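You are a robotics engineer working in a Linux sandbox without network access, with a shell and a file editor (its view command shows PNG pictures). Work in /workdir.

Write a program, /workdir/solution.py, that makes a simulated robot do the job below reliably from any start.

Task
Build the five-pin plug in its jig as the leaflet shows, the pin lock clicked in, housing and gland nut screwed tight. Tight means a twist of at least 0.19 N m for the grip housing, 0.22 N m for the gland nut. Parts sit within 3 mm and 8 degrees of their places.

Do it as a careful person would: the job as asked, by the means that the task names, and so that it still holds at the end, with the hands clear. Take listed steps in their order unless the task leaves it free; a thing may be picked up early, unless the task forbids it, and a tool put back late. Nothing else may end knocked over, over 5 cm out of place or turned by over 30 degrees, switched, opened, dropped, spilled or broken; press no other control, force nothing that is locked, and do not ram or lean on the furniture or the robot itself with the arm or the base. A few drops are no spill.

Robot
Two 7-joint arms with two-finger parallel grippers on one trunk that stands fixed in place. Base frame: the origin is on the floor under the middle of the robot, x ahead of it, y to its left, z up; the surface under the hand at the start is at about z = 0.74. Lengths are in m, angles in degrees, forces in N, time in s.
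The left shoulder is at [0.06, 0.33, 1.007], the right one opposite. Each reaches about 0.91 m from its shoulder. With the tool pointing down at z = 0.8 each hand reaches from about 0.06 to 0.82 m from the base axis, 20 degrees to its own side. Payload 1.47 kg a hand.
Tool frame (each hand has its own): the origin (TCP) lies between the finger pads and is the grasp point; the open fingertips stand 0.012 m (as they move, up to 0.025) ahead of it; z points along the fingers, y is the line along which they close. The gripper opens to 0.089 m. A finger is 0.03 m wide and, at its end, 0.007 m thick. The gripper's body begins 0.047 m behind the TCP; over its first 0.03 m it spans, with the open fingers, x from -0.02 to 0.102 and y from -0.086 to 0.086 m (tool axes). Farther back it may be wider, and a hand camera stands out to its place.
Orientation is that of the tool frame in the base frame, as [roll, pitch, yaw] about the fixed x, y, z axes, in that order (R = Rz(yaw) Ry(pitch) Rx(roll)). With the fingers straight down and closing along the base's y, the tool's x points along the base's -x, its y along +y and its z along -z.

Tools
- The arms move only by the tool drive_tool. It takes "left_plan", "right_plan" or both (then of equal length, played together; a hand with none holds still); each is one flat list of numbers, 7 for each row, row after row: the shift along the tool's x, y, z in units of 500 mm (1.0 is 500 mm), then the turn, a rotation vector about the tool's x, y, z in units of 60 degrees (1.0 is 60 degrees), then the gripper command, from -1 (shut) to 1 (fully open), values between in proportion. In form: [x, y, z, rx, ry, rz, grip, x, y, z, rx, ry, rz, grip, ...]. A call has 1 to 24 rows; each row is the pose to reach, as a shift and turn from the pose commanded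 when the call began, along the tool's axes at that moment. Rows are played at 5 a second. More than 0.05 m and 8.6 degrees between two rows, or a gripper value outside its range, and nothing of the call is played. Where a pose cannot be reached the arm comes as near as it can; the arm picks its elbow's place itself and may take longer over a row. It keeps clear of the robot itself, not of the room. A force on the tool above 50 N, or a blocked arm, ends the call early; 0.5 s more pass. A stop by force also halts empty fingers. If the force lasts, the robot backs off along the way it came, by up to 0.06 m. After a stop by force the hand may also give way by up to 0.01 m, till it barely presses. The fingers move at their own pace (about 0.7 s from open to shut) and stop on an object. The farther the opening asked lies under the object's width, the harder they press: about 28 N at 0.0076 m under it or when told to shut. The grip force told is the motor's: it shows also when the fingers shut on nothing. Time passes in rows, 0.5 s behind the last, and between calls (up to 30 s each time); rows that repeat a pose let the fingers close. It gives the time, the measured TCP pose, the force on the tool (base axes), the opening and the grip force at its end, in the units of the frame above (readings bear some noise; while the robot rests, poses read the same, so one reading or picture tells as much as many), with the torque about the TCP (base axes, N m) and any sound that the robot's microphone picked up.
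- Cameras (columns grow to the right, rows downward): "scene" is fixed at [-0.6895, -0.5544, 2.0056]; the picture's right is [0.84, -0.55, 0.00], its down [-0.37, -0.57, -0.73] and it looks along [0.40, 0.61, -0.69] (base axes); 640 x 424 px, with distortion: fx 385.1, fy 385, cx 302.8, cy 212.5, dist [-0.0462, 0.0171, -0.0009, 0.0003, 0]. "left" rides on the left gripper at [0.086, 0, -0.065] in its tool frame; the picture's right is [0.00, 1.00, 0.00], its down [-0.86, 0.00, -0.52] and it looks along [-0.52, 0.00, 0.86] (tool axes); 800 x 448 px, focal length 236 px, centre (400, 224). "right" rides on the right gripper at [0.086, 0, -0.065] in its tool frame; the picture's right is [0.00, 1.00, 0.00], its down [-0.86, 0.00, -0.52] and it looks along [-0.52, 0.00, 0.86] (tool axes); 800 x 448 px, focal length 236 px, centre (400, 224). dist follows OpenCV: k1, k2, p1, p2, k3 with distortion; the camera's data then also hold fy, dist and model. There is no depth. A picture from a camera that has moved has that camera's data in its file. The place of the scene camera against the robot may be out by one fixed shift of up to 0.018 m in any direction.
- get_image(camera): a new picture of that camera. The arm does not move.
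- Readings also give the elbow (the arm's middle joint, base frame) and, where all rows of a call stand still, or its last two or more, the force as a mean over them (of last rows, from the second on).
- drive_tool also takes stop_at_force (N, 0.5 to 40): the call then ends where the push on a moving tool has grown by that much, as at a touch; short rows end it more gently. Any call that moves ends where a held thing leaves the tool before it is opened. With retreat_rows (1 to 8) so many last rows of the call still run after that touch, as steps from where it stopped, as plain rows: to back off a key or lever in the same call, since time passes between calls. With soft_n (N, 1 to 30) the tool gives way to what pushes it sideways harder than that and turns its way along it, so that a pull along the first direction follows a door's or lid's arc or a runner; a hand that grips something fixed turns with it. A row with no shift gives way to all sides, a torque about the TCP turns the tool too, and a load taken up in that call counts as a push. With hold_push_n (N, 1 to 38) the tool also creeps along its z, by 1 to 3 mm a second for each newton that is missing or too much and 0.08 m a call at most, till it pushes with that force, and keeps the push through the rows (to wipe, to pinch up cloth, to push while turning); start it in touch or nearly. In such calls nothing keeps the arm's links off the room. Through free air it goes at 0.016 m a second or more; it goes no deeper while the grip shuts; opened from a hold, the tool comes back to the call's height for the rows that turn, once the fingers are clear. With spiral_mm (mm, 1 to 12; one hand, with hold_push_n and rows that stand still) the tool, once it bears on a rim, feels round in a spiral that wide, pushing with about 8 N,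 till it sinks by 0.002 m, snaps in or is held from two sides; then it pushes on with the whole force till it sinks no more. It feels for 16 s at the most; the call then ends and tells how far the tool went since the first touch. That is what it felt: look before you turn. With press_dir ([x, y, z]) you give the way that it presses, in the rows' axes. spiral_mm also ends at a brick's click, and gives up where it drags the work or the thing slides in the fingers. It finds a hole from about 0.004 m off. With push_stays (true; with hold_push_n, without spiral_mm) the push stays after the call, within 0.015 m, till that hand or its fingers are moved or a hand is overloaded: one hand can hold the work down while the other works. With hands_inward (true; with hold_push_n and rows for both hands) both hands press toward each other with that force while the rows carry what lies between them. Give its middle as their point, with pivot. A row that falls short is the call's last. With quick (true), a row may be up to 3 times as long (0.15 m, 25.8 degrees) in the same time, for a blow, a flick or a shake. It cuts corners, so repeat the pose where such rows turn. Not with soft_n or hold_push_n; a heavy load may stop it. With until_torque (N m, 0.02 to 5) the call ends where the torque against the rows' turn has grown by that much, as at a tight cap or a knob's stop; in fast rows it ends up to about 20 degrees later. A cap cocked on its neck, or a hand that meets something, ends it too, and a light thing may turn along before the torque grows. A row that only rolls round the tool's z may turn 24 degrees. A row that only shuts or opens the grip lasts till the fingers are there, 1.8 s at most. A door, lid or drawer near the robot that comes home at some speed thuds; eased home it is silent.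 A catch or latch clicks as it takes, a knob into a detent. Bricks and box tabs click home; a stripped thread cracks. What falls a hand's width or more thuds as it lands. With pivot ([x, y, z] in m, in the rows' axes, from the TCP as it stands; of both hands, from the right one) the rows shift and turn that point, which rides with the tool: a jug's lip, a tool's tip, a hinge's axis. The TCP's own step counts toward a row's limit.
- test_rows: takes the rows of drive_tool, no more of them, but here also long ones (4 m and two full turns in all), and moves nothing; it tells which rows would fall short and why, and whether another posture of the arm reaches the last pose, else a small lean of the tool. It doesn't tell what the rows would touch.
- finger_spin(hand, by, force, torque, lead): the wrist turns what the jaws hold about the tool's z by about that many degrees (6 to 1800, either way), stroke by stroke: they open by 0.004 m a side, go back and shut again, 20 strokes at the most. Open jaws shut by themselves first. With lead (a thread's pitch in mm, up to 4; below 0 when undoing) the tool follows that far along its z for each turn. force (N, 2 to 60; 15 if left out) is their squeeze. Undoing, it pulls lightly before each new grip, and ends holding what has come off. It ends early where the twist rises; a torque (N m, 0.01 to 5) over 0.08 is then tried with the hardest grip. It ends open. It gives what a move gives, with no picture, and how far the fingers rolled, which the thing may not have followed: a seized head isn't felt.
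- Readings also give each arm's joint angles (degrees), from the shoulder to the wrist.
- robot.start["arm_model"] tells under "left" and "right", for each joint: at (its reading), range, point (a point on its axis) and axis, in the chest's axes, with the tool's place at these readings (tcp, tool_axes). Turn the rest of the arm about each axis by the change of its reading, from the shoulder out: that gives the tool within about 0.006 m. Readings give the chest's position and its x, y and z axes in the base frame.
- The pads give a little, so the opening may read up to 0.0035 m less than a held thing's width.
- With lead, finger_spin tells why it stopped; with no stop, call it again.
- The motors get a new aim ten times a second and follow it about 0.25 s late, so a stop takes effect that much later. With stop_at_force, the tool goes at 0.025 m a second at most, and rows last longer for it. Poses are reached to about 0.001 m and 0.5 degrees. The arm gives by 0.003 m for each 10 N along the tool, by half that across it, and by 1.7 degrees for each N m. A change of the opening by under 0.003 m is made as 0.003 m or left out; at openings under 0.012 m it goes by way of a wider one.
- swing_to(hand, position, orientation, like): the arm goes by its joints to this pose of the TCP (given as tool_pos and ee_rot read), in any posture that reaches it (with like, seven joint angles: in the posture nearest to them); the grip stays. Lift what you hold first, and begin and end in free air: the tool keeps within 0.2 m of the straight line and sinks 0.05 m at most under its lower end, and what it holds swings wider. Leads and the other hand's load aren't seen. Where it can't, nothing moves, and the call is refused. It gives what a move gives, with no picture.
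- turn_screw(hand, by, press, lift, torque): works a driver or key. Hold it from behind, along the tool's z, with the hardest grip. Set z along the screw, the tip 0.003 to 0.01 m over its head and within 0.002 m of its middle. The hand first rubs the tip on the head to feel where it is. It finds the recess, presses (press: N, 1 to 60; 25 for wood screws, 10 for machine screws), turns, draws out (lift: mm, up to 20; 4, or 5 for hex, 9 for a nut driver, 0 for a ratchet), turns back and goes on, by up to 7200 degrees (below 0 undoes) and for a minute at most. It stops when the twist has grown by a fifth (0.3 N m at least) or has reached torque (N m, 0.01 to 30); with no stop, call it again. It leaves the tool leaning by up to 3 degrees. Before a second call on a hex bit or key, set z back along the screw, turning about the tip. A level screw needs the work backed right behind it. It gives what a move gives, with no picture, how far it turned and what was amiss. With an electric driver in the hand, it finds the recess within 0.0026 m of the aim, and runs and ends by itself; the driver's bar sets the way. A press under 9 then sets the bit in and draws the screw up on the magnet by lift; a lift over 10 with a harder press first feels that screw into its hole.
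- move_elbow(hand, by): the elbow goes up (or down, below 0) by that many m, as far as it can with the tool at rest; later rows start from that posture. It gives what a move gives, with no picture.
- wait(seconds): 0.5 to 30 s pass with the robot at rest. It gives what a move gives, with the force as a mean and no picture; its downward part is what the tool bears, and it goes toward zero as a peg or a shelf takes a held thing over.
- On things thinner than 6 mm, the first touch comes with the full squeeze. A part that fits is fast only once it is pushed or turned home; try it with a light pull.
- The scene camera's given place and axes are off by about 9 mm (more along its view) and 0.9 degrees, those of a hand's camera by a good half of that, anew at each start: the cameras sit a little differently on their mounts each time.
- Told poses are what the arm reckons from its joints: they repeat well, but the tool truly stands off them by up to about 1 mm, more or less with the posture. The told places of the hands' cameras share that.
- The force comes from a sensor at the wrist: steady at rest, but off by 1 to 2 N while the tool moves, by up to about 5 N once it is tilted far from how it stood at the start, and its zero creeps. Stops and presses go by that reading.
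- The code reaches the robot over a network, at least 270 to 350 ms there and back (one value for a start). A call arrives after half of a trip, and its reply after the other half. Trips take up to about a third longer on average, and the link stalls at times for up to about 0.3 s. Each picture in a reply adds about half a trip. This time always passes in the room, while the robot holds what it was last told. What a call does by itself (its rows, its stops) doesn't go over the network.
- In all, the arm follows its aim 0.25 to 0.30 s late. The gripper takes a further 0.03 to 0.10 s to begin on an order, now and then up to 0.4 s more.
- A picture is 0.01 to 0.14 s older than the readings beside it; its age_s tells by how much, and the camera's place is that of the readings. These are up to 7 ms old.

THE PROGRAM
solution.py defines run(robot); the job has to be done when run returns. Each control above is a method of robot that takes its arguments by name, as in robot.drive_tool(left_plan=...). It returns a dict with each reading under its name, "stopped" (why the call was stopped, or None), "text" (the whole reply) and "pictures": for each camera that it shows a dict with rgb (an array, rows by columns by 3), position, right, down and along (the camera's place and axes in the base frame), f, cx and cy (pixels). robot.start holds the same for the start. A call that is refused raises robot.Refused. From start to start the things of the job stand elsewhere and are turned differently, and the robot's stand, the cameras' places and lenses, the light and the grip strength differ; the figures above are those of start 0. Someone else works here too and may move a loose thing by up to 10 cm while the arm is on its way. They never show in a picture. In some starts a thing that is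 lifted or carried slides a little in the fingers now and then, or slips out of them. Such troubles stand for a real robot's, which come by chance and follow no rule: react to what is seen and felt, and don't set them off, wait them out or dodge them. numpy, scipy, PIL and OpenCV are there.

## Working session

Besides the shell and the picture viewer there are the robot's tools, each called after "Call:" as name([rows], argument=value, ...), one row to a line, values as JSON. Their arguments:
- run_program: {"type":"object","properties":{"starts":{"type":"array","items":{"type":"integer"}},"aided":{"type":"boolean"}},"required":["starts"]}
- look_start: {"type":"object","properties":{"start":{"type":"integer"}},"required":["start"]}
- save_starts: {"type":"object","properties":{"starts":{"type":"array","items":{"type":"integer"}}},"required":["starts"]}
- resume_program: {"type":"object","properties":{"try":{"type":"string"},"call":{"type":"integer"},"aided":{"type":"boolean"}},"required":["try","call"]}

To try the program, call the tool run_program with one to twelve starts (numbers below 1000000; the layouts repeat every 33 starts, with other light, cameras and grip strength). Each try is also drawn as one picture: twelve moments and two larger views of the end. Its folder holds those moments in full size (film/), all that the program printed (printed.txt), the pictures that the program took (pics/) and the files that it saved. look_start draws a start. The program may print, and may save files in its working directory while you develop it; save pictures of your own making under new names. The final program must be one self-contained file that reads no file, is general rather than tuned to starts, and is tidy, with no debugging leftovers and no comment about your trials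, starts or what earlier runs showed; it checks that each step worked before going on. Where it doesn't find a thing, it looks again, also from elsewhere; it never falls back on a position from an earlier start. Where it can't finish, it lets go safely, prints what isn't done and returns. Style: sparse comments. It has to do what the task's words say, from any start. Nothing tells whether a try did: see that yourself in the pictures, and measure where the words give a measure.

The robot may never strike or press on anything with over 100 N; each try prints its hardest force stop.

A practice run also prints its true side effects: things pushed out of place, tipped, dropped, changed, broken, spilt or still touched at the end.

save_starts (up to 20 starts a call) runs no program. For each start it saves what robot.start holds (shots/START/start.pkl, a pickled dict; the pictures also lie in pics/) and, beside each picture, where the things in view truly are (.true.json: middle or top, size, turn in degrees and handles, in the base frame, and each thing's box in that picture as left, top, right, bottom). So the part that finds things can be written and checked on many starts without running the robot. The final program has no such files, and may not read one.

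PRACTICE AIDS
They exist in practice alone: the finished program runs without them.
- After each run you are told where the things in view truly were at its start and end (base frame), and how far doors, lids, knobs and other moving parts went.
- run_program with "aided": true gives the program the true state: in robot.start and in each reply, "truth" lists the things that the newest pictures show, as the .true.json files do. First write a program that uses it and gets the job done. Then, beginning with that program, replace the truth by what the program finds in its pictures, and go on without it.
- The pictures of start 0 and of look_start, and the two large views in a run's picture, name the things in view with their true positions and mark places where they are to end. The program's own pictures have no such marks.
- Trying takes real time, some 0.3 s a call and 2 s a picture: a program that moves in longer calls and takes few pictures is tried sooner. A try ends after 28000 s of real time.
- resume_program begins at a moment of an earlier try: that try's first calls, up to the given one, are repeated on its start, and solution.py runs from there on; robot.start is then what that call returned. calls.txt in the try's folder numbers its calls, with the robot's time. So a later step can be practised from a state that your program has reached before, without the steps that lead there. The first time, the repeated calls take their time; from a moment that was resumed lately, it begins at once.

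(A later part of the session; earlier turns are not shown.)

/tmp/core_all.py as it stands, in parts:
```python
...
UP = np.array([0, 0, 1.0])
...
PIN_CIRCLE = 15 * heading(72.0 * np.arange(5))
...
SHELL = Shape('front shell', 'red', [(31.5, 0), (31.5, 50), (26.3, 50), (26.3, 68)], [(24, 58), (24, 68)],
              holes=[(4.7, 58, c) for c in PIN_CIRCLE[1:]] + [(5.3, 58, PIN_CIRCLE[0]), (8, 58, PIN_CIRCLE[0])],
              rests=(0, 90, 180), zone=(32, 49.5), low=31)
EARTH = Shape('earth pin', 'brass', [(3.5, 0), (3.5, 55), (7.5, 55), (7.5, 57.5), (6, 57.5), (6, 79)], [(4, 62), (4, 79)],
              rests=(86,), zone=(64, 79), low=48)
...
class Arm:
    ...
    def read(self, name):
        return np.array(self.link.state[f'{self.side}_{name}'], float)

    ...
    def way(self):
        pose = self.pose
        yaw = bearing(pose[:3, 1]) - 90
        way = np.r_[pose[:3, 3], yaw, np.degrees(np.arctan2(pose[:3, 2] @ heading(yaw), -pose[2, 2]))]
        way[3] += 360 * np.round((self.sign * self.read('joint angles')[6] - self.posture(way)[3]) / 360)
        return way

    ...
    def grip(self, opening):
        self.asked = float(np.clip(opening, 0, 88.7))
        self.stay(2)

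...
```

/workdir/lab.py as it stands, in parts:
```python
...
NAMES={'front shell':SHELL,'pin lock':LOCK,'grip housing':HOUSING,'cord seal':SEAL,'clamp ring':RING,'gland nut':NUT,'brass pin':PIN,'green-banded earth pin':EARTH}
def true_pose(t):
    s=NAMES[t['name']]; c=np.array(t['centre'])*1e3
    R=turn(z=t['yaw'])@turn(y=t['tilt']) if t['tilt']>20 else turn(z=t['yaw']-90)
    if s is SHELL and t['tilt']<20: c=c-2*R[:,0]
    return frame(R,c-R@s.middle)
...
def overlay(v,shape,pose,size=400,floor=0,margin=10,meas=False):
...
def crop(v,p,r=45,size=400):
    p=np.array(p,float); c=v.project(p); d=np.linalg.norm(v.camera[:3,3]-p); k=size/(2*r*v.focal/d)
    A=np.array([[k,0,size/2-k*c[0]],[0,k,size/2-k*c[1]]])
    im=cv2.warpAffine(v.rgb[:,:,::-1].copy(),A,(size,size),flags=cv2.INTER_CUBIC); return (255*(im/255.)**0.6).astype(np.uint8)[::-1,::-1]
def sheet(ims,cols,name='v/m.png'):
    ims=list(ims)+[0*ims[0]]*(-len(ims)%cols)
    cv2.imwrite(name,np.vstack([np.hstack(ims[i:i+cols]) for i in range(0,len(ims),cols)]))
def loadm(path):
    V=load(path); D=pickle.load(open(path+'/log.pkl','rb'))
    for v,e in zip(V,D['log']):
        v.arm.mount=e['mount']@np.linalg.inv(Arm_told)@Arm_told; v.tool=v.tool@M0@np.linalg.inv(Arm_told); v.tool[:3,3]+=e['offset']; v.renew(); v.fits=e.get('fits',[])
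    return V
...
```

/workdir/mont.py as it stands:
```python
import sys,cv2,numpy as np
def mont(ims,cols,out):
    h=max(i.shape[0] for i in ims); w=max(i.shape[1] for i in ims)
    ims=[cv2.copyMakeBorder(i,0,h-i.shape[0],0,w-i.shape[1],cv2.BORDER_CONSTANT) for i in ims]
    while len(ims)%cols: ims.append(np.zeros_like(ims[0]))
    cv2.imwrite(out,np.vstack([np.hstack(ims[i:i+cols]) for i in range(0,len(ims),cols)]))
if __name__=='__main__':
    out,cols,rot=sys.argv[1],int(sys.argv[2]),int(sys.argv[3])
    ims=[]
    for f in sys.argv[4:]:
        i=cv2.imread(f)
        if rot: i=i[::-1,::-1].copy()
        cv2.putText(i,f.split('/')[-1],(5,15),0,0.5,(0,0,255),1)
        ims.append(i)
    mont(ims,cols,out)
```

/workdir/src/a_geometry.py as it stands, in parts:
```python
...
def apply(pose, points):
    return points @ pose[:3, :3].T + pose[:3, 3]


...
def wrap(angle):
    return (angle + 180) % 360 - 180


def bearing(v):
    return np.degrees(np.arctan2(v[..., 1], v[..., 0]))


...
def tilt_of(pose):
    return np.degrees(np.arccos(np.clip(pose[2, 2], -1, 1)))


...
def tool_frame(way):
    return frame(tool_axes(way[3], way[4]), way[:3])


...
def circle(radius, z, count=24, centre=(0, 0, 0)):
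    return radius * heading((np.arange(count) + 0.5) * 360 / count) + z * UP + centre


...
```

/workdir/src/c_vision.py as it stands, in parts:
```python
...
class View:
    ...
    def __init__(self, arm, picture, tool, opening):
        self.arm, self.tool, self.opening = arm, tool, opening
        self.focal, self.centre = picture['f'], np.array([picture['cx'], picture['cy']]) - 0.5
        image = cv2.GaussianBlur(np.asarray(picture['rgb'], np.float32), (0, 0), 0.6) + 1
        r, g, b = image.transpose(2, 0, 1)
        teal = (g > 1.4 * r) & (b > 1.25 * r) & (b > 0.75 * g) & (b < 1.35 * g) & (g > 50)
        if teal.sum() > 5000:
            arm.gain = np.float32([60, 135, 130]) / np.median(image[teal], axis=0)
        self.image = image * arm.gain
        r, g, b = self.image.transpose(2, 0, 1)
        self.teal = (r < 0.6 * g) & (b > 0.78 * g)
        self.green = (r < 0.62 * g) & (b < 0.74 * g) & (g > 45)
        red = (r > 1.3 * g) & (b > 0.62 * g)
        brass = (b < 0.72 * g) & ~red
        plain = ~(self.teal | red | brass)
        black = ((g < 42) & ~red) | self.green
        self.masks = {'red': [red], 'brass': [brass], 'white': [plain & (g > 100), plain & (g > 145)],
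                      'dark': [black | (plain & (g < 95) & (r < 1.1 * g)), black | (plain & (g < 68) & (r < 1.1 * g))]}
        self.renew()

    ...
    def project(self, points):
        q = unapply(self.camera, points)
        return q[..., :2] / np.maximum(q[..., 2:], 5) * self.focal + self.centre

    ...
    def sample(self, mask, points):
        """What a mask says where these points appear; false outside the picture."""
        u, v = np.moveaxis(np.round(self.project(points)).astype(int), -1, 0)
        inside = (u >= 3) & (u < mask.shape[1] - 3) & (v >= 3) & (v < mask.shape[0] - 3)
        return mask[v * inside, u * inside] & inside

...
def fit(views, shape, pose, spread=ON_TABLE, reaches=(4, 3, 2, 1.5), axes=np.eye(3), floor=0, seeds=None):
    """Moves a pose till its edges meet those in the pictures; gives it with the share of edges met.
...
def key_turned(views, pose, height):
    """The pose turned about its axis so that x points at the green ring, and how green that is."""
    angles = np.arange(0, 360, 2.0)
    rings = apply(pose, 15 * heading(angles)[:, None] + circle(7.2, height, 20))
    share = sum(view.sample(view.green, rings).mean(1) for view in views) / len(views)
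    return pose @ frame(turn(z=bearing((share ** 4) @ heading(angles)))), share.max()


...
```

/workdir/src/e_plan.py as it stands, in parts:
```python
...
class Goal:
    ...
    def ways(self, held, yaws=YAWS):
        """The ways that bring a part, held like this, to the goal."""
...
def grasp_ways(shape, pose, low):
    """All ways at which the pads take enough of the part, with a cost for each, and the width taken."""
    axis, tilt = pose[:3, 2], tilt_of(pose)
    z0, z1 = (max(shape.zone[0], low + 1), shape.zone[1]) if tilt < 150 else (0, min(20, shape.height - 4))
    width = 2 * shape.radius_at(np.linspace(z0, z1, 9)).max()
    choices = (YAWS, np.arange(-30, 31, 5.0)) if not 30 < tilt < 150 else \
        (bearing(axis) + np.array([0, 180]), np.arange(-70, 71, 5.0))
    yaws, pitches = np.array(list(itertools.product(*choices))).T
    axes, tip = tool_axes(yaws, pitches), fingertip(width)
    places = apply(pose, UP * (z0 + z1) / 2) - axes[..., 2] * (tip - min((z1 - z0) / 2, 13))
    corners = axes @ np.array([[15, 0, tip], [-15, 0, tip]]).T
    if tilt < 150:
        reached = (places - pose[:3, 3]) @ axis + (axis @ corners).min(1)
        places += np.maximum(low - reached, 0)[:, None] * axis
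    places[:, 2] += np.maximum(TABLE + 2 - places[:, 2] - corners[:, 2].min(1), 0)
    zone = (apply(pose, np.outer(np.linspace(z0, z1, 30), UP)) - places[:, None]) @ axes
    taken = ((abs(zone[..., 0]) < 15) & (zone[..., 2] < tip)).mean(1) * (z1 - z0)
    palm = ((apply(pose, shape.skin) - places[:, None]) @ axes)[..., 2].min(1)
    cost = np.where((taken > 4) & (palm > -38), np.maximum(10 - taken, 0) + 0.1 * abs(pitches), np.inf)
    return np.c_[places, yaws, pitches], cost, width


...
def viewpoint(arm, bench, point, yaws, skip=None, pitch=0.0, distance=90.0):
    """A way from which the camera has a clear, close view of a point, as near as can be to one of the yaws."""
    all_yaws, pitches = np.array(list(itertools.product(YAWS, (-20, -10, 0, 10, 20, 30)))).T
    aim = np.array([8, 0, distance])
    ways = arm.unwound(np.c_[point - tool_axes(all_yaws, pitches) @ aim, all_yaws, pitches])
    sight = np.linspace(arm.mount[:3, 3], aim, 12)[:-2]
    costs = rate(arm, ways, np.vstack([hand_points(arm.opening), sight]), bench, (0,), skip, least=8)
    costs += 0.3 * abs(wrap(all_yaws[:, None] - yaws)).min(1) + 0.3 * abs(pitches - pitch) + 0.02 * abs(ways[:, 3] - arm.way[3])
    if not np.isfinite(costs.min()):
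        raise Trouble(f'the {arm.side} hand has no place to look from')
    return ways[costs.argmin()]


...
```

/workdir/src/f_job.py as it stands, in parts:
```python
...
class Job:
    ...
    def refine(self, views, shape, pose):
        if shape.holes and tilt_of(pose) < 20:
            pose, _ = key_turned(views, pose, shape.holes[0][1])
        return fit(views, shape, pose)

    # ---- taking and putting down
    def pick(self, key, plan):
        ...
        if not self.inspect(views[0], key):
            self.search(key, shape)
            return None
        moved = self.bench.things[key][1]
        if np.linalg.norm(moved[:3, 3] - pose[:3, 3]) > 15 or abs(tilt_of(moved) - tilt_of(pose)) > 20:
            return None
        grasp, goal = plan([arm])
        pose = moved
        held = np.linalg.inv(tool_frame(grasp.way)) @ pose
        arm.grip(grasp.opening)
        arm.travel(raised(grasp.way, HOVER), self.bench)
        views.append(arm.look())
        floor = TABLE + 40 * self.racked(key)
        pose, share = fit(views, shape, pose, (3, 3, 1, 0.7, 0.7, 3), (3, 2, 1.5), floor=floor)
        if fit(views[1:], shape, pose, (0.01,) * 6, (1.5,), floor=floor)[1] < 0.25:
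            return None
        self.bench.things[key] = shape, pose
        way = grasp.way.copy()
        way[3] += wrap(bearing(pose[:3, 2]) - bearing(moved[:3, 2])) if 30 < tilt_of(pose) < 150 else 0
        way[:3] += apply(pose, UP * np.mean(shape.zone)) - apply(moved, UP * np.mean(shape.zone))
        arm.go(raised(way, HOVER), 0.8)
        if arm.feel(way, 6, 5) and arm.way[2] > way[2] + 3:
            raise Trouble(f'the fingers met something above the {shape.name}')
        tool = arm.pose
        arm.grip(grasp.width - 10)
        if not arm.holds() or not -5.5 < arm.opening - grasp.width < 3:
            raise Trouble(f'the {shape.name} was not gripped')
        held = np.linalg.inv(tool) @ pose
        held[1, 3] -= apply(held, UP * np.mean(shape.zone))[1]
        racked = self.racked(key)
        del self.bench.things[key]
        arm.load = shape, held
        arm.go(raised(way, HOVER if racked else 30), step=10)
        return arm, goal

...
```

Call:
run_program(starts=[0,1,3,4], aided=true)

```text
start 0: the program ran to its end; ended at 344 s after 225 calls; force stops 0; side effects: none; picture: runs/022_start0/film.png
truly, at the start (base frame, m): front shell middle [0.486, 0.105, 0.774], turned -165.0 degrees; brass pin middle [0.7, 0.37, 0.783], turned -90.0 degrees; brass pin middle [0.7, 0.34, 0.783], turned -90.0 degrees; green-banded earth pin middle [0.7, 0.31, 0.785], turned -90.0 degrees; brass pin middle [0.7, 0.28, 0.783], turned -90.0 degrees; brass pin middle [0.7, 0.25, 0.783], turned -90.0 degrees; cord seal middle [0.571, -0.288, 0.75], turned -40.0 degrees; clamp ring middle [0.811, -0.118, 0.747], turned -174.0 degrees; pin lock middle [0.758, -0.209, 0.76], turned -27.0 degrees; grip housing middle [0.496, -0.2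, 0.766], turned -85.0 degrees; gland nut middle [0.626, -0.13, 0.756], turned -93.0 degrees
truly, at the end (base frame, m): front shell middle [0.456, 0.16, 0.774], turned -101.0 degrees; cord seal middle [0.571, -0.288, 0.75], turned -40.0 degrees; clamp ring middle [0.811, -0.118, 0.747], turned -174.0 degrees; pin lock middle [0.758, -0.209, 0.76], turned -27.0 degrees; grip housing middle [0.496, -0.2, 0.766], turned -85.0 degrees; gland nut middle [0.626, -0.13, 0.756], turned -93.0 degrees; leaflet middle [0.848, 0.141, 0.873], turned -94.0 degrees; scrap tray middle [0.64, -0.58, 0.755], turned -90.0 degrees
front shell: the front shell was not gripped
front shell: the front shell does not go in
front shell: the front shell does not go in
Not done: front shell, check of the shell, finding the pins, pin 1 of 5, pin 2 of 5, pin 3 of 5, pin 4 of 5, pin 5 of 5, pin lock, click of the lock, grip housing, tightening the housing, cord seal, clamp ring, gland nut, tightening the nut
_all.py", line 693, in park
    self.travel(way, bench, 5.0)
    ~~~~~~~~~~~^^^^^^^^^^^^^^^^^
  File "/tmp/core_all.py", line 684, in travel
    self.go(way, 5.0)
    ~~~~~~~^^^^^^^^^^
  File "/tmp/core_all.py", line 629, in go
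    self.line(goal, step)
    ~~~~~~~~~^^^^^^^^^^^^
  File "/tmp/core_all.py", line 615, in line
    self.drive([tool_frame(way) for way in part])
    ~~~~~~~~~~^^^^^^^^^^^^^^^^^^^^^^^^^^^^^^^^^^^
  File "/tmp/core_all.py", line 593, in drive
    raise Trouble(f'the {self.load[0].name} slipped out of the fingers')
lab.Trouble: the front shell slipped out of the fingers

start 1: the program ran to its end; ended at 460 s after 300 calls; force stops 0; side effects: plug shell is still touched; picture: runs/022_start1/film.png
truly, at the start (base frame, m): front shell middle [0.734, 0.049, 0.774], turned 21.0 degrees; brass pin middle [0.7, 0.27, 0.783], turned -90.0 degrees; brass pin middle [0.7, 0.24, 0.783], turned -90.0 degrees; green-banded earth pin middle [0.7, 0.21, 0.785], turned -90.0 degrees; brass pin middle [0.7, 0.18, 0.783], turned -90.0 degrees; brass pin middle [0.7, 0.15, 0.783], turned -90.0 degrees; cord seal middle [0.759, -0.334, 0.75], turned -8.0 degrees; clamp ring middle [0.432, -0.06, 0.747], turned -161.0 degrees; pin lock middle [0.667, -0.264, 0.76], turned -149.0 degrees; grip housing middle [0.421, -0.283, 0.766], turned -163.0 degrees; gland nut middle [0.617, 0.135, 0.756], turned 125.0 degrees
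truly, at the end (base frame, m): front shell middle [0.357, 0.581, 1.032], turned -119.0 degrees; brass pin middle [0.7, 0.18, 0.783], turned -90.0 degrees; brass pin middle [0.7, 0.15, 0.783], turned -90.0 degrees; cord seal middle [0.759, -0.334, 0.75], turned -8.0 degrees; clamp ring middle [0.432, -0.06, 0.747], turned -161.0 degrees; pin lock middle [0.667, -0.264, 0.76], turned -149.0 degrees; grip housing middle [0.421, -0.283, 0.766], turned -163.0 degrees; gland nut middle [0.617, 0.135, 0.756], turned 125.0 degrees; scrap tray middle [0.64, -0.68, 0.755], turned -90.0 degrees
front shell: the front shell does not go in
front shell: the front shell does not go in
front shell: the front shell does not go in
Not done: front shell, check of the shell, finding the pins, pin 1 of 5, pin 2 of 5, pin 3 of 5, pin 4 of 5, pin 5 of 5, pin lock, click of the lock, grip housing, tightening the housing, cord seal, clamp ring, gland nut, tightening the nut

start 3: the program ran to its end; ended at 845 s after 399 calls; force stops 0; side effects: none; picture: runs/022_start3/film.png
truly, at the start (base frame, m): front shell middle [0.812, 0.22, 0.774], turned 19.0 degrees; brass pin middle [0.7, 0.17, 0.783], turned -90.0 degrees; brass pin middle [0.7, 0.14, 0.783], turned -90.0 degrees; green-banded earth pin middle [0.7, 0.11, 0.785], turned -90.0 degrees; brass pin middle [0.7, 0.08, 0.783], turned -90.0 degrees; brass pin middle [0.7, 0.05, 0.783], turned -90.0 degrees; cord seal middle [0.602, -0.249, 0.75], turned 71.0 degrees; clamp ring middle [0.645, -0.433, 0.747], turned -166.0 degrees; pin lock middle [0.563, -0.339, 0.76], turned -101.0 degrees; grip housing middle [0.749, -0.148, 0.766], turned 69.0 degrees; gland nut middle [0.753, -0.026, 0.756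], turned -18.0 degrees; leaflet middle [0.913, -0.159, 0.873], turned -91.0 degrees
truly, at the end (base frame, m): front shell middle [0.628, -0.1, 0.786], turned -89.0 degrees; brass pin middle [0.624, -0.086, 0.797], turned -106.0 degrees; brass pin middle [0.642, -0.091, 0.797], turned -38.0 degrees; green-banded earth pin middle [0.615, -0.101, 0.794], turned -39.0 degrees; brass pin middle [0.642, -0.109, 0.797], turned -128.0 degrees; brass pin middle [0.625, -0.115, 0.797], turned -39.0 degrees; cord seal middle [0.63, -0.1, 0.908], turned 74.0 degrees; pin lock middle [0.63, -0.1, 0.833], turned -89.0 degrees; grip housing middle [0.63, -0.1, 0.855], turned -96.0 degrees; gland nut middle [0.63, -0.1, 0.909], turned -9.0 degrees; two-way adapter middle [0.568, 0.771, 0.749], turned 10.0 degrees

start 4: the program ran to its end; ended at 639 s after 401 calls; force stops 0; side effects: plug shell is still touched; picture: runs/022_start4/film.png
truly, at the start (base frame, m): front shell middle [0.791, 0.277, 0.774], turned 120.0 degrees; brass pin middle [0.7, 0.22, 0.783], turned -90.0 degrees; brass pin middle [0.7, 0.19, 0.783], turned -90.0 degrees; green-banded earth pin middle [0.7, 0.16, 0.785], turned -90.0 degrees; brass pin middle [0.7, 0.13, 0.783], turned -90.0 degrees; brass pin middle [0.7, 0.1, 0.783], turned -90.0 degrees; cord seal middle [0.709, -0.396, 0.75], turned -7.0 degrees; clamp ring middle [0.527, -0.337, 0.747], turned 72.0 degrees; pin lock middle [0.752, -0.007, 0.76], turned -54.0 degrees; grip housing middle [0.729, -0.107, 0.766], turned 115.0 degrees; gland nut middle [0.685, -0.333, 0.756], turned -21.0 degrees; two-way adapter middle [0.568, 0.821, 0.749], turned 10.0 degrees; brown mailer right inner wall middle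 [0.483, 0.956, 0.741], turned to 0.0 degrees (shut 90.0, open 0.0); brown mailer right wall top middle [0.483, 0.99, 0.741], turned to 0.0 degrees (shut 90.0, open 0.0)
truly, at the end (base frame, m): front shell middle [0.361, 0.582, 1.034], turned 147.0 degrees; brass pin middle [0.7, 0.22, 0.783], turned -90.0 degrees; brass pin middle [0.7, 0.19, 0.783], turned -90.0 degrees; green-banded earth pin middle [0.7, 0.16, 0.785], turned -90.0 degrees; brass pin middle [0.7, 0.13, 0.783], turned -90.0 degrees; brass pin middle [0.7, 0.1, 0.783], turned -90.0 degrees; cord seal middle [0.709, -0.396, 0.75], turned -7.0 degrees; clamp ring middle [0.527, -0.337, 0.747], turned 72.0 degrees; pin lock middle [0.752, -0.007, 0.76], turned -54.0 degrees; grip housing middle [0.729, -0.107, 0.766], turned 115.0 degrees; gland nut middle [0.685, -0.333, 0.756], turned -21.0 degrees; two-way adapter middle [0.568, 0.821, 0.749], turned 10.0 degrees; scrap tray middle [0.64, -0.73, 0.755], turned -90.0 degrees
truly, parts that move: brown mailer right inner wall turns from 90 (shut) to 0 (open) degrees: 0 at the start, 0 to 0 on the way, 0 at the end; brown mailer right wall top turns from 90 (shut) to 0 (open) degrees: 0 at the start, 0 to 0 on the way, 0 at the end
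front shell: the front shell does not go in
front shell: the front shell does not go in
front shell: the front shell does not go in
Not done: front shell, check of the shell, finding the pins, pin 1 of 5, pin 2 of 5, pin 3 of 5, pin 4 of 5, pin 5 of 5, pin lock, click of the lock, grip housing, tightening the housing, cord seal, clamp ring, gland nut, tightening the nut
```

```bash
cd /workdir; cat > lg.sh <<'E'
#!/bin/bash
# lg.sh run from-pattern nlines [grep-v pattern]
awk -v p="$2" '$0~p{f=1} f' runs/$1/dev.txt | sed 's/ q[-0-9,]*//; s/stopped in row [0-9]* ([a-z]* hand): //; s/; the commanded.*//; s/.stop_at_force.: /saf/; s/ key0.0//; s/np.float64//' | tr -s ' ' | grep -v -E "${4:-^$}" | cut -c1-190 | head -$3
E
chmod +x lg.sh; ./lg.sh 022_start1 "=== front shell" 50; echo; ./lg.sh 022_start0 "=== front shell" 400 | grep -v " \. t" | head -50
```

```text
 > t99.9 insert =========== front shell
 > t99.9 pick front shell [729. 53. 740.] tilt 0
 grasp front shell: ('left', array([ 727.8, 52.5, 791.5, -360. , 5. ]), (13.2), array([629., -1., 752.]), 0.0) 1.0s
 . t105.7 l drive n2 [ 640.2 -4. 873.6 -359.9 -0.2] F[0.4, 0.2, -0.5] Mz0.0 w76.8 g0.1 
 . t110.7 l drive n20 [ 650.3 42.4 877.3 -211.1 4.9] F[0.2, 0.0, -0.5] Mz0.0 w76.8 g0.0 
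 . t115.4 l drive n19 [660.5 88.3 879.9 -70.2 10.2] F[0.3, 0.0, -0.2] Mz-0.01 w76.8 g0.0 
 . t116.9 l drive n3 [725.5 61.2 880.8 -70.2 10.2] F[0.3, 0.4, -0.5] Mz-0.02 w76.8 g0.2 
 fit front shell v1 #20 share 0.79 at [731.2 50.8 740.2] moved [ 2.5 -1.6 0.2] tilt 0.1 x-0.2 err[-2.1 0. 0.2] key68.8 truetilt 0
 fit front shell v1 #20 share 0.75 at [731.2 51. 740.1] moved [ 1.1 -3.7 0.1] tilt 0.2 x1.6 err[-2.1 0.2 0.1] key70.6 truetilt 0
 fit front shell v1 #20 share 0.45 at [719.6 79.6 770.9] moved [-1.1 -0.3 -0.8] tilt 90.3 x108.1 err[-1.9 -3.2 -3.3] key177.1 truetilt 0
 fit front shell v1 #20 share 0.27 at [728.5 59.7 808.2] moved [ 0.1 -1.4 0.2] tilt 179.7 x-178.2 err[-4.9 8.9 0.2] key-109.2 truetilt 0
 grasp front shell: ('left', array([ 730.2, 50.9, 791.6, -360. , 5. ]), (14.2), array([629., -1., 752.]), 0.0) 0.6s
 . t119.6 l drive n2 [725.1 61.1 880.5 -70.2 10.2] F[0.2, 0.1, -0.5] Mz-0.02 w76.8 g0.1 
 . t121.8 l drive n2 [660.4 87.1 880.7 -70.3 10.2] F[0.4, 0.1, -0.4] Mz-0.01 w76.8 g0.0 
 . t127.5 l drive n20 [ 663.4 82.6 859.4 -218.9 7.6] F[0.3, -0.1, -0.5] Mz0.0 w76.8 g0.0 
 . t132.3 l drive n19 [ 665.8 77.4 840.4 -360.3 4.9] F[0.2, -0.1, -0.5] Mz0.0 w76.8 g0.0 
 . t133.6 l drive n2 [ 730.9 52.9 837.1 -360. 4.9] F[0.4, 0.4, -0.3] Mz-0.01 w76.8 g0.1 
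 fit front shell v2 #21 share 0.63 at [731.2 51. 740.8] moved [0.2 0.2 0.6] tilt 0.2 x-0.4 err[-1.9 0.2 0.8] key68.6 truetilt 0
 fit front shell v1 #21 share 0.58 at [731.2 51. 740.8] moved [ 0. -0. 0.] tilt 0.2 x-0.4 err[-1.9 0.2 0.8] key68.6 truetilt 0
 . t135.6 l drive n1 [ 730.8 49.9 837.1 -360.1 5.1] F[0.5, 0.0, -0.2] Mz0.0 w76.8 g0.0 
 . t136.7 l drive n1 [ 730.5 49.7 837. -360.1 5.1] F[0.5, 0.1, -0.5] Mz0.0 w76.8 g0.0 
 . t137.8 l drive n1 [ 730. 50.7 836.8 -360.1 5. ] F[0.2, 0.0, -0.5] Mz0.0 w76.8 g0.0 
 . t140.5 l drive n9 {saf6} [ 730.5 50.9 791.9 -360.1 5.1] F[0.5, -0.2, -0.5] Mz0.0 w76.8 g0.0 
 . t142.0 l drive n2 [ 730.3 50.9 793.5 -360.1 5.2] F[-0.1, 0.4, 2.0] Mz0.01 w62.8 g25.6 
 . t143.5 l drive n3 [ 729.9 51.1 821.9 -360.1 5. ] F[0.0, 0.0, -1.2] Mz0.0 w62.8 g26.2 
 . t144.7 l drive n1 [ 729.4 50.9 835.7 -360.2 4.9] F[0.2, 0.0, -1.6] Mz0.0 w62.8 g26.5 
 . t148.0 l drive n12 [ 678.9 24.8 837.2 -271.9 5.2] F[0.3, 0.1, -1.2] Mz0.01 w62.8 g25.7 
 . t151.3 l drive n12 [ 628.9 -0.6 836.8 -182.9 5.3] F[0.1, 0.1, -1.3] Mz0.01 w62.8 g26.0 
 fit front shell v1 #22 share 0.42 at [628.5 -1.1 786.3] moved [-0.4 -0.1 -0.4] tilt 0.1 x176.9 err[-0.1 -1.3 2.3] key68.9 truetilt 1
 fit front shell v1 #22 share 0.71 at [627. -0.9 784.6] moved [-2.3 0.4 -2. ] tilt 0.7 x176.9 err[-2. -0.8 0.6] key68.9 truetilt 1
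 fit front shell v1 #22 share 0.36 at [625.6 -0.6 781.3] moved [-1.4 0.3 -0.4] tilt 2.4 x176.9 err[-1.6 -0.8 -2.7] key68.9 truetilt 1
 fit front shell v1 #22 share 0.39 at [633.6 -1.2 786.5] moved [ 0.7 -0.1 0.2] tilt 0.2 x176.9 err[ 5. -1.4 2.5] key68.9 truetilt 1
 fit front shell v1 #22 share 0.46 at [628. -1.1 785.8] moved [ 1.4 -0.3 -1.2] tilt 2.8 x176.9 err[-2.3 -1.2 1.8] key68.9 truetilt 1
 > INHAND front shell slid=True before err[ 0.3 -1.1 2.6] key68.9 truetilt 1 after err[-2. -0.8 0.6] key68.9 truetilt 1 d[-2.1 -0.3 2.2]
 fit jig v1 #22 share 0.82 at [628.5 -0.9 738.9] moved [-0.2 -0.2 -0. ] tilt 0.1 x-3.1 
 . t153.0 l drive n1 [ 631.3 -0.9 832.5 -182.8 5.7] F[0.1, 0.0, -1.0] Mz-0.01 w62.8 g26.1 
 . t154.1 l drive n1 [ 631.2 -0.8 829.8 -182.8 5.8] F[0.1, -0.1, -1.2] Mz0.0 w62.8 g25.9 
 . t156.0 l drive n12 {saf4} [ 631.5 -0.9 825.9 -182.7 5.8] F[-0.2, 0.4, -0.1] Mz0.01 w62.8 g25.7 TOUCH
 . t157.1 l drive n1 [ 631.5 -1. 829.8 -182.7 5.8] F[0.2, 0.1, -1.3] Mz-0.01 w62.8 g26.1 
 . t158.3 l drive n1 [ 630.5 -1.3 829.7 -182.7 5.8] F[0.0, 0.2, -1.5] Mz0.0 w62.8 g25.8 
 . t160.1 l drive n12 {saf4} [ 630.2 -1.1 826. -182.7 5.8] F[-0.1, 0.1, 0.2] Mz0.01 w62.8 g26.1 TOUCH
 . t161.3 l drive n1 [ 630.4 -1.2 830. -182.7 5.8] F[0.1, 0.1, -1.2] Mz0.0 w62.8 g26.1 
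 . t162.4 l drive n1 [ 633. -1.4 829.2 -182.7 5.8] F[0.2, 0.0, -1.2] Mz-0.01 w62.8 g25.9 
 . t163.6 l drive n1 [ 632.9 -1.3 829.5 -182.7 5.8] F[0.1, 0.0, -1.2] Mz0.0 w62.8 g26.2 
 . t165.4 l drive n11 {saf4} [ 632.9 -1.4 825.8 -182.7 5.8] F[0.0, -0.1, -0.2] Mz-0.01 w62.8 g25.9 TOUCH
 . t166.5 l drive n1 [ 633.1 -1.2 829.5 -182.7 5.8] F[-0.1, 0.0, -1.4] Mz-0.01 w62.8 g25.5 
 . t167.7 l drive n1 [ 632.3 -2.9 830.2 -182.7 5.8] F[0.4, 0.2, -1.4] Mz0.0 w62.8 g26.4 
 . t169.6 l drive n12 {saf4} [ 632. -2.2 825.3 -182.7 5.8] F[0.3, -0.4, -0.5] Mz0.0 w62.8 g25.6 TOUCH
 . t170.7 l drive n1 [ 631.8 -2.3 830.5 -182.7 5.8] F[0.2, -0.3, -1.5] Mz0.0 w62.8 g25.9 
 . t171.8 l drive n1 [ 632.1 0.1 830.2 -182.7 5.8] F[0.1, -0.1, -1.3] Mz-0.01 w62.8 g26.8 

 > t97.0 insert =========== front shell
 > t97.0 pick front shell [487. 104. 740.] tilt 0
 grasp front shell: ('left', array([ 486.7, 103.9, 791.2, -350. , 0. ]), (4.3), array([630., 99., 752.]), 0.0) 3.4s
 fit front shell v1 #20 share 0.64 at [486.5 103.2 739.9] moved [-0.2 -0.7 -0.1] tilt 0.1 x-1.9 err[-0. 0.2 -0.1] key-106.9 truetilt 0
 fit front shell v1 #20 share 0.63 at [486.5 103.2 739.9] moved [ 0.1 -0.4 -0.1] tilt 0.1 x-1.8 err[-0. 0.2 -0.1] key-106.8 truetilt 0
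 fit front shell v1 #20 share 0.25 at [475. 76.1 771.1] moved [-0.8 -1.6 -0.4] tilt 90.1 x-111.9 err[ 0.6 4.8 -2.9] key143.1 truetilt 0
 fit front shell v1 #20 share 0.27 at [486.1 96.3 808. ] moved [ 1. -1.7 0. ] tilt 179.8 x178.3 err[-0.3 -6.8 0. ] key73.3 truetilt 0
 grasp front shell: ('left', array([ 486.5, 103.3, 791.1, -350. , 0. ]), (4.3), array([630., 99., 752.]), 0.0) 1.2s
 fit front shell v2 #21 share 0.63 at [486.4 103.5 739.4] moved [-0.1 0.2 -0.5] tilt 0.0 x-2.4 err[-0.1 0.4 -0.6] key-107.4 truetilt 0
 fit front shell v1 #21 share 0.61 at [486.4 103.5 739.4] moved [-0. -0. -0.] tilt 0.0 x-2.4 err[-0.1 0.4 -0.6] key-107.4 truetilt 0
!!! front shell: the front shell was not gripped
 > t119.1 recover 
 > t121.8 insert =========== front shell
 > t121.8 pick front shell [486. 103. 739.] tilt 0
 grasp front shell: ('left', array([ 486.4, 103.5, 790.6, -350. , 0. ]), (4.3), array([630., 99., 752.]), 0.0) 3.0s
 fit front shell v1 #22 share 0.66 at [489. 101.2 739.8] moved [ 2.6 -2.2 0.4] tilt 0.1 x-1.7 err[ 0.4 -0.8 -0.2] key-107.7 truetilt 0
 fit front shell v1 #22 share 0.65 at [489.1 101.1 740.1] moved [0.1 2.5 0.1] tilt 0.1 x-1.7 err[ 0.5 -0.9 0.1] key-107.7 truetilt 0
 fit front shell v1 #22 share 0.21 at [481.1 71.9 771.7] moved [0.4 0.2 0. ] tilt 90.3 x-106.1 err[ 2.3 2.4 -2.5] key147.9 truetilt 0
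 fit front shell v1 #22 share 0.43 at [489.7 93.6 808. ] moved [ 2. 0.3 -0. ] tilt 179.6 x-178.8 err[ 0.9 -8.5 -0. ] key75.2 truetilt 0
 grasp front shell: ('left', array([ 489. , 101.3, 791.1, -320. , 0. ]), (4.3), array([630., 99., 752.]), 0.0) 1.4s
 fit front shell v2 #23 share 0.65 at [489.1 101.2 740. ] moved [ 0. -0. 0.2] tilt 0.2 x-1.7 err[ 0.4 -0.8 -0. ] key-107.7 truetilt 0
 fit front shell v1 #23 share 0.66 at [489.1 101.2 740. ] moved [-0. 0. 0.] tilt 0.2 x-1.7 err[ 0.4 -0.8 -0. ] key-107.7 truetilt 0
 fit front shell v1 #24 share 0.47 at [630.3 99.7 785.4] moved [-0.4 0.3 -0.4] tilt 0.2 x179.4 err[-0.1 -0.3 -0.6] key-106.6 truetilt 0
 fit front shell v1 #24 share 0.52 at [630.1 99.6 785.2] moved [-0.5 0.3 -0.6] tilt 0.2 x179.4 err[-0.2 -0.3 -0.8] key-106.6 truetilt 0
 fit front shell v1 #24 share 0.21 at [629.9 99.2 782.2] moved [0.2 0.6 1.3] tilt 2.2 x179.3 err[ 0.5 -0. -3.9] key-106.7 truetilt 0
 fit front shell v1 #24 share 0.25 at [630.1 99.5 785.1] moved [-2.2 -1.3 -0.7] tilt 3.1 x179.3 err[ 1.1 0.7 -0.9] key-106.7 truetilt 0
 fit front shell v1 #24 share 0.37 at [630.7 100. 785.2] moved [ 1.5 1.6 -0.7] tilt 3.8 x179.4 err[-1.3 -1.7 -0.9] key-106.6 truetilt 0
 > INHAND front shell slid=False before err[ 0.3 -0.6 -0.2] key-106.6 truetilt 0 
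 fit jig v1 #24 share 0.88 at [630. 99.4 738.4] moved [ 0. -0.1 -0.2] tilt 0.0 x-0.4 
 fit front shell v1 #25 share 0.42 at [630.2 99.8 785.2] moved [-0.4 0.3 -0.3] tilt 0.2 x179.3 err[-0.1 -0.2 -0.8] key-106.7 truetilt 0
 fit front shell v1 #25 share 0.51 at [629.9 99.6 785. ] moved [-0.5 0.3 -0.5] tilt 0.6 x179.3 err[-0.3 -0.2 -1. ] key-106.7 truetilt 0
 fit front shell v1 #25 share 0.17 at [629.8 99.3 781.2] moved [-0.3 0.2 0.6] tilt 1.2 x179.3 err[-0. -0.3 -4.9] key-106.7 truetilt 0
 fit front shell v1 #25 share 0.24 at [630.1 99.6 784.7] moved [-2.1 -1.4 -0.9] tilt 3.2 x179.3 err[ 1.2 0.8 -1.4] key-106.7 truetilt 0
 fit front shell v1 #25 share 0.38 at [630.7 100.2 785. ] moved [ 1.1 1.5 -0.6] tilt 4.5 x179.3 err[-1.6 -1.6 -1.1] key-106.7 truetilt 0
 > INHAND front shell slid=False before err[ 0.2 -0.5 -0.5] key-106.7 truetilt 0 
 fit jig v1 #25 share 0.87 at [630. 99.5 738.4] moved [ 0. -0. -0.1] tilt 0.1 x-0.4 
 fit front shell v1 #26 share 0.36 at [629.4 100.1 786.2] moved [-0.4 0.1 -0.2] tilt 0.6 x179.8 err[ 0.2 -1. 0.2] key-106.2 truetilt 1
 fit front shell v1 #26 share 0.51 at [628.9 99.7 786. ] moved [-0.4 0.3 -0.5] tilt 1.4 x179.8 err[ 0.1 -0.8 -0.1] key-106.2 truetilt 1
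 fit front shell v1 #26 share 0.17 at [628.4 99.1 782.6] moved [-0.3 0.2 1.2] tilt 2.5 x179.8 err[ 0.2 -1. -3.4] key-106.2 truetilt 1
 fit front shell v1 #26 share 0.33 at [630.2 100.5 785.4] moved [-2.7 -2. -1. ] tilt 0.2 x179.8 err[ 0.8 -0.4 -0.6] key-106.2 truetilt 1
 fit front shell v1 #26 share 0.36 at [629.6 100.4 785.9] moved [ 1. 1.6 -0.5] tilt 3.8 x179.8 err[-1.4 -2.2 -0.1] key-106.2 truetilt 1
 > INHAND front shell slid=True before err[ 0.6 -1.1 0.4] key-106.2 truetilt 1 after err[ 0.1 -0.8 -0.1] key-106.2 truetilt 1 d[-0.1 -0.5 0.5]
 fit jig v1 #26 share 0.88 at [629.7 99.5 738.6] moved [-0.3 -0. 0.1] tilt 0.0 x-0.4 
!!! front shell: the front shell does not go in
 > t244.2 recover 
 > t245.7 insert =========== front shell
 fit front shell v1 #27 share 0.42 at [629.3 99.4 786.2] moved [-0.1 0. -0. ] tilt 0.7 x179.5 err[0.2 0.2 0.2] key-106.5 truetilt 1
 fit front shell v1 #27 share 0.49 at [628.8 98.9 786.1] moved [-0.1 -0.1 -0.2] tilt 1.3 x179.5 err[0.1 0.1 0.1] key-106.5 truetilt 1
 fit front shell v1 #27 share 0.18 at [628.6 98.5 782.5] moved [-0.1 -0.2 1.3] tilt 2.0 x179.5 err[ 0.3 0.1 -3.5] key-106.5 truetilt 1
 fit front shell v1 #27 share 0.44 at [628.8 99. 785.1] moved [-3.4 -2.9 -1.2] tilt 0.8 x179.5 err[-0.2 -0.1 -0.9] key-106.5 truetilt 1
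```

```bash
cd /workdir; python - <<'E'
from lab import *
ims=[]
for r in ('022_start0','022_start1','022_start3','022_start4'):
    V=loadm('runs/'+r)
    for i in (20,21):
        v=V[i]; t=[t for t in v.truth if t['name']=='front shell'][0]; p=true_pose(t)
        ims.append(crop(v,apply(p,58*UP),42,300))
        pts=apply(p,PIN_CIRCLE[0]+circle(7.2,58,20)); u=np.round(v.project(pts)).astype(int)
        print(r,i,np.median(v.image[u[:,1],u[:,0]],axis=0),v.sample(v.green,pts).mean(), v.image[u[::5,1],u[::5,0]].round().tolist())
sheet(ims,4)
E
```

```text
022_start0 20 [81.62 86.19 57.97] 0.0 [[35.0, 26.0, 13.0], [80.0, 100.0, 65.0], [112.0, 114.0, 74.0], [83.0, 76.0, 51.0]]
022_start0 21 [63.25 56.93 38.88] 0.0 [[28.0, 30.0, 19.0], [60.0, 71.0, 49.0], [105.0, 69.0, 49.0], [69.0, 62.0, 39.0]]
022_start1 20 [79.9  32.44 23.75] 0.0 [[74.0, 23.0, 15.0], [109.0, 30.0, 26.0], [86.0, 102.0, 63.0], [79.0, 41.0, 22.0]]
022_start1 21 [63.69 58.86 31.39] 0.0 [[57.0, 34.0, 21.0], [99.0, 41.0, 30.0], [74.0, 96.0, 56.0], [64.0, 46.0, 27.0]]
022_start3 20 [84.53 93.24 59.54] 0.0 [[82.0, 66.0, 46.0], [89.0, 102.0, 61.0], [85.0, 117.0, 67.0], [88.0, 88.0, 59.0]]
022_start3 21 [84.91 90.69 53.6 ] 0.0 [[106.0, 70.0, 49.0], [81.0, 93.0, 55.0], [80.0, 117.0, 71.0], [99.0, 67.0, 50.0]]
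022_start4 20 [70.58 75.84 45.67] 0.0 [[58.0, 54.0, 35.0], [89.0, 67.0, 45.0], [67.0, 99.0, 56.0], [76.0, 81.0, 47.0]]
022_start4 21 [71.87 68.67 43.43] 0.0 [[92.0, 33.0, 29.0], [53.0, 70.0, 46.0], [67.0, 98.0, 58.0], [60.0, 67.0, 42.0]]
```

View /workdir/v/m.png

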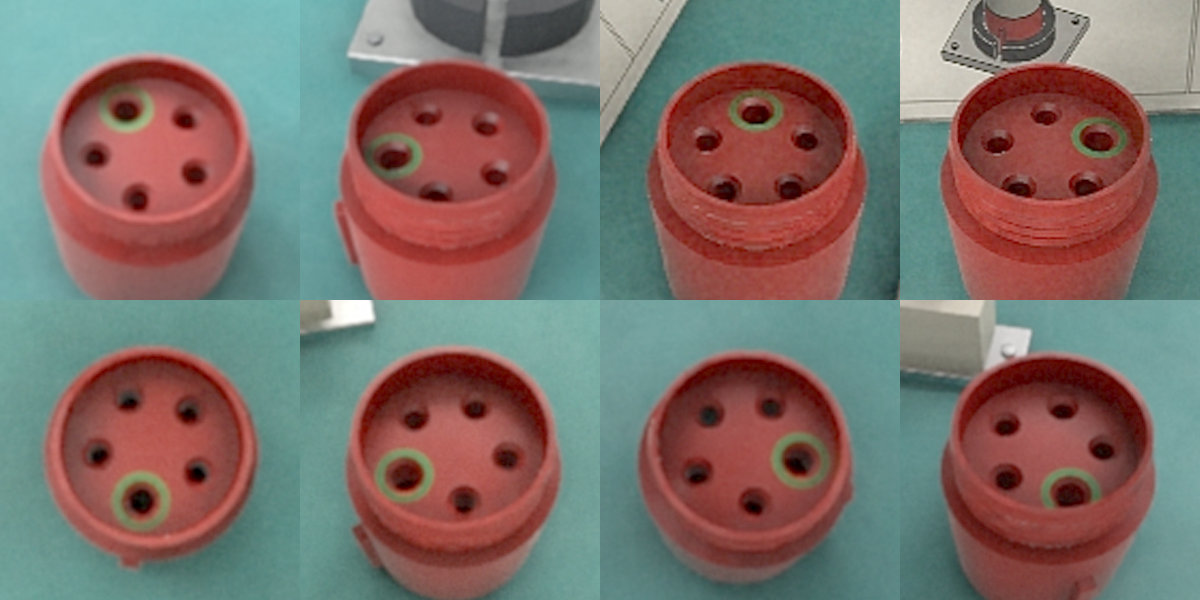

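```bash
cd /workdir; python - <<'E'
p='src/c_vision.py'; s=open(p).read()
s=s.replace("""        self.green = (r < 0.62 * g) & (b < 0.74 * g) & (g > 45)
""","""        self.green = np.clip(1.2 - (np.maximum(r, 1.3 * b) + 5) / g, 0, 0.3) / 0.3
""")
s=s.replace("black = ((g < 42) & ~red) | self.green","black = ((g < 42) & ~red) | (self.green > 0.9)")
s=s.replace('"""What a mask says where these points appear; false outside the picture."""','"""What a mask says where these points appear; nothing outside the picture."""')
s=s.replace("return mask[v * inside, u * inside] & inside","return mask[v * inside, u * inside] * inside")
open(p,'w').write(s)
p='src/f_job.py'; s=open(p).read()
s=s.replace("""        if shape.holes and tilt_of(pose) < 20:
            pose, _ = key_turned(views, pose, shape.holes[0][1])
        return fit(views, shape, pose)
""","""        pose, share = fit(views, shape, pose)
        if shape.holes and tilt_of(pose) < 20:
            pose, green = key_turned(views, pose, shape.holes[0][1])
            pose, share = fit(views, shape, pose)
            share *= min(1, green / 0.15)
        return pose, share
""")
s=s.replace("""        tool = arm.pose
        arm.grip(grasp.width - 10)""","""        arm.grip(grasp.width - 10)""").replace("held = np.linalg.inv(tool) @ pose","held = np.linalg.inv(arm.pose) @ pose")
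s=s.replace("        held = np.linalg.inv(tool_frame(grasp.way)) @ pose\n","")
open(p,'w').write(s)
p='src/e_plan.py'; s=open(p).read()
s=s.replace("""    return np.c_[places, yaws, pitches], cost, width""","""    if shape is SHELL and not 30 < tilt < 150:
        cost[abs(axes[..., 1] @ pose[:3, 0]) > 0.75] = np.inf
    return np.c_[places, yaws, pitches], cost, width""")
s=s.replace("""+ 0.3 * abs(pitches - pitch) + 0.02 * abs(ways[:, 3] - arm.way[3])
""","""+ 0.3 * abs(pitches - pitch)
    costs += 0.02 * abs(ways[:, 3] - arm.way[3]) + 0.02 * abs(ways[:, 3] - np.mean(yaws))
""")
open(p,'w').write(s)
E
python - <<'E'
from lab import *
for r in ('022_start0','022_start1','022_start3','022_start4','015_start2'):
    V=loadm('runs/'+r)
    for i,v in enumerate(V):
        for name,p,s,cam,n in v.fits[:1]:
            if name in('front shell','pin lock') and tilt_of(p)<10:
                t=[t for t in v.truth if t['name']==name]
                if not t: continue
                q,g=key_turned([v],p,NAMES[name].holes[0][1]); print(r[4:],i,name[:5],round(float(wrap(bearing(q[:3,0])-bearing(true_pose(t[0])[:3,0]))),1),round(float(g),2),end=' | ')
E
echo; ./lg.sh 022_start3 "=== front shell" 1000 | grep -E -A3 "INHAND|=====|!!!|grasp" | grep -E "INHAND|=====|!!!|pick|put_down" | cut -c1-150; grep -B1 "=====" runs/022_start3/dev.txt | grep fit | tr -s ' '; grep -c TOUCH runs/022_start3/dev.txt
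```

```text
start0 20 front 0.6 0.5 | start0 21 front 0.9 0.55 | start0 22 front -0.2 0.55 | start0 23 front 0.0 0.61 | start0 24 front -0.8 0.71 | start0 25 front -0.3 0.7 | start0 26 front 1.0 0.66 | start0 27 front 0.2 0.8 | start0 28 front 0.2 0.8 | start0 29 front 1.1 0.86 | start1 20 front -4.2 0.5 | start1 21 front -2.6 0.76 | start1 22 front -7.0 0.17 | start1 23 front -6.1 0.25 | start1 24 front -6.2 0.25 | start1 25 front -5.6 0.26 | start1 26 front -5.5 0.23 | start1 27 front -6.3 0.22 | start1 28 front -5.4 0.25 | start1 29 front -5.8 0.24 | start1 30 front -7.0 0.24 | start3 20 front -0.1 0.72 | start3 21 front -0.5 0.82 | start3 22 front 1.8 0.57 | start3 23 front 0.1 0.81 | start3 24 front 0.1 0.74 | start3 25 front 2.4 0.29 | start3 26 front 0.7 0.64 | start3 28 front -0.7 0.43 | start3 51 pin l -2.3 0.55 | start3 52 pin l -2.9 0.4 | start3 53 pin l -176.3 0.01 | start3 54 pin l -8.2 0.37 | start4 20 front -1.0 0.8 | start4 21 front 0.5 0.6 | start4 22 front 0.4 0.39 | start4 23 front -34.9 0.0 | start4 24 front -34.7 0.0 | start4 25 front -33.9 0.0 | start4 26 front -123.9 0.0 | start4 27 front -123.8 0.0 | start4 28 front -122.9 0.0 | start4 29 front -122.9 0.0 | start4 30 front -122.7 0.0 | start2 20 front -0.3 0.69 | start2 21 front 0.4 0.81 | start2 22 front 0.7 0.34 | start2 24 front -2.0 0.63 | start2 42 pin l -1.1 0.83 | start2 43 pin l -0.3 1.0 | start2 44 pin l 1.7 0.44 | 
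 > t94.8 insert =========== front shell
 > t94.8 pick front shell [813. 222. 740.] tilt 0
 > INHAND front shell slid=False before err[-0.4 0.7 0.5] key69.3 truetilt 1 
 > INHAND front shell slid=True before err[-0.4 -0.5 0.6] key1.0 truetilt 0 after err[-0.8 -0.3 -0.9] key0.9 truetilt 0 d[-0.5 0.1 1.4]
 > t211.7 insert =========== 2
 > t211.7 pick 2 [700. 110. 746.] tilt 0
 > INHAND earth pin slid=False before no truth 
 > t248.0 insert =========== 0
 > t248.0 pick 0 [700. 50. 746.] tilt 0
 > INHAND brass pin slid=False before err[-0.3 0.1 -0.2] truetilt 0 
 > t281.8 insert =========== 1
 > t281.8 pick 1 [700. 80. 746.] tilt 0
 > INHAND brass pin slid=False before err[ 0.7 0.1 -0.7] truetilt 0 
 > t313.4 insert =========== 3
 > t313.4 pick 3 [700. 140. 746.] tilt 0
 > INHAND brass pin slid=False before err[ 0.4 0.1 -0.1] truetilt 0 
 > t345.5 insert =========== 4
 > t345.5 pick 4 [700. 170. 746.] tilt 0
 > INHAND brass pin slid=True before err[ 0.2 0.3 -1.2] truetilt 1 after err[-1. 1.3 -3.2] key0.0 truetilt 1 d[-1.7 0. 1.8]
 > t377.9 insert =========== pin lock
 > t377.9 pick pin lock [ 562. -338. 740.] tilt 0
 > INHAND pin lock slid=False before err[ 0.4 0.4 -0.2] key0.1 truetilt 1 
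 > t437.5 insert =========== grip housing
 > t437.5 pick grip housing [ 730. -197. 775.] tilt 99
 > INHAND grip housing slid=False before err[ 0.3 -0.4 -0.6] key1.0 truetilt 99 
 > INHAND grip housing slid=False before err[-0.4 -0.1 -0.4] key19.8 truetilt 99 
 > INHAND grip housing slid=True before err[-0.7 -1.5 -0.7] truetilt 0 after err[-0.4 0.1 -0.5] key0.0 truetilt 0 d[-1.1 0.2 1.2]
 > INHAND grip housing slid=False before err[ 0.2 -0.5 0.6] truetilt 0 
 > t633.8 insert =========== cord seal
 > t633.8 pick cord seal [ 602. -248. 740.] tilt 0
 > INHAND cord seal slid=False before err[ 1. -0.2 0.8] truetilt 0 
 > t664.4 insert =========== clamp ring
 > t664.4 pick clamp ring [ 645. -433. 740.] tilt 0
 > INHAND clamp ring slid=True before err[0. 0.6 0.3] truetilt 0 after err[-0.9 0.3 0.2] key0.0 truetilt 0 d[-0.9 -0.1 0.2]
 > t703.5 insert =========== gland nut
 > t703.5 pick gland nut [753. -26. 740.] tilt 0
 > INHAND gland nut slid=True before err[ 0.6 0. -1.3] truetilt 0 after err[-0.1 -0.4 -0.2] key0.0 truetilt 0 d[-0.5 0.1 -1.3]
 fit jig v6 #19 share 0.83 at [630. -99.8 738.8] moved [-2. 0.2 -1.2] tilt 0.1 x-0.2 
 fit rack v2 #30 share 0.42 at [703.6 116.1 739.4] moved [-1.3 -1.9 -0.6] tilt 0.1 x-0.2 
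 fit earth pin v1 #34 share 0.73 at [ 615.6 -100.1 755.3] moved [-0.2 -0.3 0.3] tilt 0.2 x179.0 
 fit brass pin v1 #38 share 0.88 at [ 625.6 -114.8 759.6] moved [ 0.1 -0.5 -0.4] tilt 0.4 x179.0 err[-0.1 0.2 -0.4] key0.0 truetilt 0
 fit brass pin v1 #42 share 0.85 at [ 642.8 -109.3 759.8] moved [ 0.2 -0.3 -0.2] tilt 0.5 x179.0 err[ 0.1 -0.3 -0.2] key0.0 truetilt 0
 fit brass pin v1 #46 share 0.90 at [643.2 -91.1 760. ] moved [ 0.3 0.2 -0. ] tilt 0.2 x179.0 err[ 0.3 0.8 -0. ] key0.0 truetilt 0
 fit brass pin v1 #50 share 0.65 at [626.1 -85.8 760. ] moved [ 0. 0. -0.] tilt 0.4 x179.0 err[ 0.3 0.3 -0. ] key0.0 truetilt 0
 fit grip housing v2 #69 share 0.64 at [ 629.9 -100.9 801.2] moved [-0.9 -0.5 -0.8] tilt 0.1 x179.2 err[-0.2 0.2 -1.3] key0.0 truetilt 0
 fit cord seal v1 #73 share 0.80 at [ 629.5 -100.4 897. ] moved [-0.3 0.4 -0. ] tilt 0.1 x179.2 err[-0.5 -0.4 -0.8] key0.0 truetilt 0
 fit clamp ring v1 #77 share 0.73 at [ 629.8 -101.1 906.9] moved [ 0.2 -0.3 -0.1] tilt 0.2 x179.3 err[-0.2 -0.1 -0.1] key0.0 truetilt 0
12
```

```bash
cd /workdir; python - <<'E'
from lab import *
V=loadm('runs/022_start3')
ims=[]
for i in (33,37,49,53,76,79):
    v=V[i]
    if not v.fits: continue
    n,p,s,cam,_=v.fits[0]; v.camera=cam
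    print(i,[(f[0],round(float(f[2]),2)) for f in v.fits])
    ims.append(overlay(v,{**NAMES,'earth pin':EARTH}[n],p,420))
sheet(ims,3)
E
```

```text
33 [('earth pin', 0.86), ('earth pin', 0.95), ('earth pin', 0.7), ('earth pin', 0.74), ('earth pin', 0.85), ('front shell', 0.76)]
37 [('brass pin', 0.65), ('brass pin', 0.61), ('brass pin', 0.43), ('brass pin', 0.49), ('brass pin', 0.55), ('front shell', 0.7)]
49 [('brass pin', 0.74), ('brass pin', 0.88), ('brass pin', 0.61), ('brass pin', 0.67), ('brass pin', 0.87), ('front shell', 0.65)]
53 [('pin lock', 0.78), ('pin lock', 0.81), ('pin lock', 0.41), ('pin lock', 0.42), ('pin lock', 0.45), ('front shell', 0.76)]
76 [('clamp ring', 0.52), ('clamp ring', 0.68), ('clamp ring', 0.32), ('clamp ring', 0.43), ('clamp ring', 0.44), ('grip housing', 0.61)]
79 [('gland nut', 0.9), ('gland nut', 0.84)]
```

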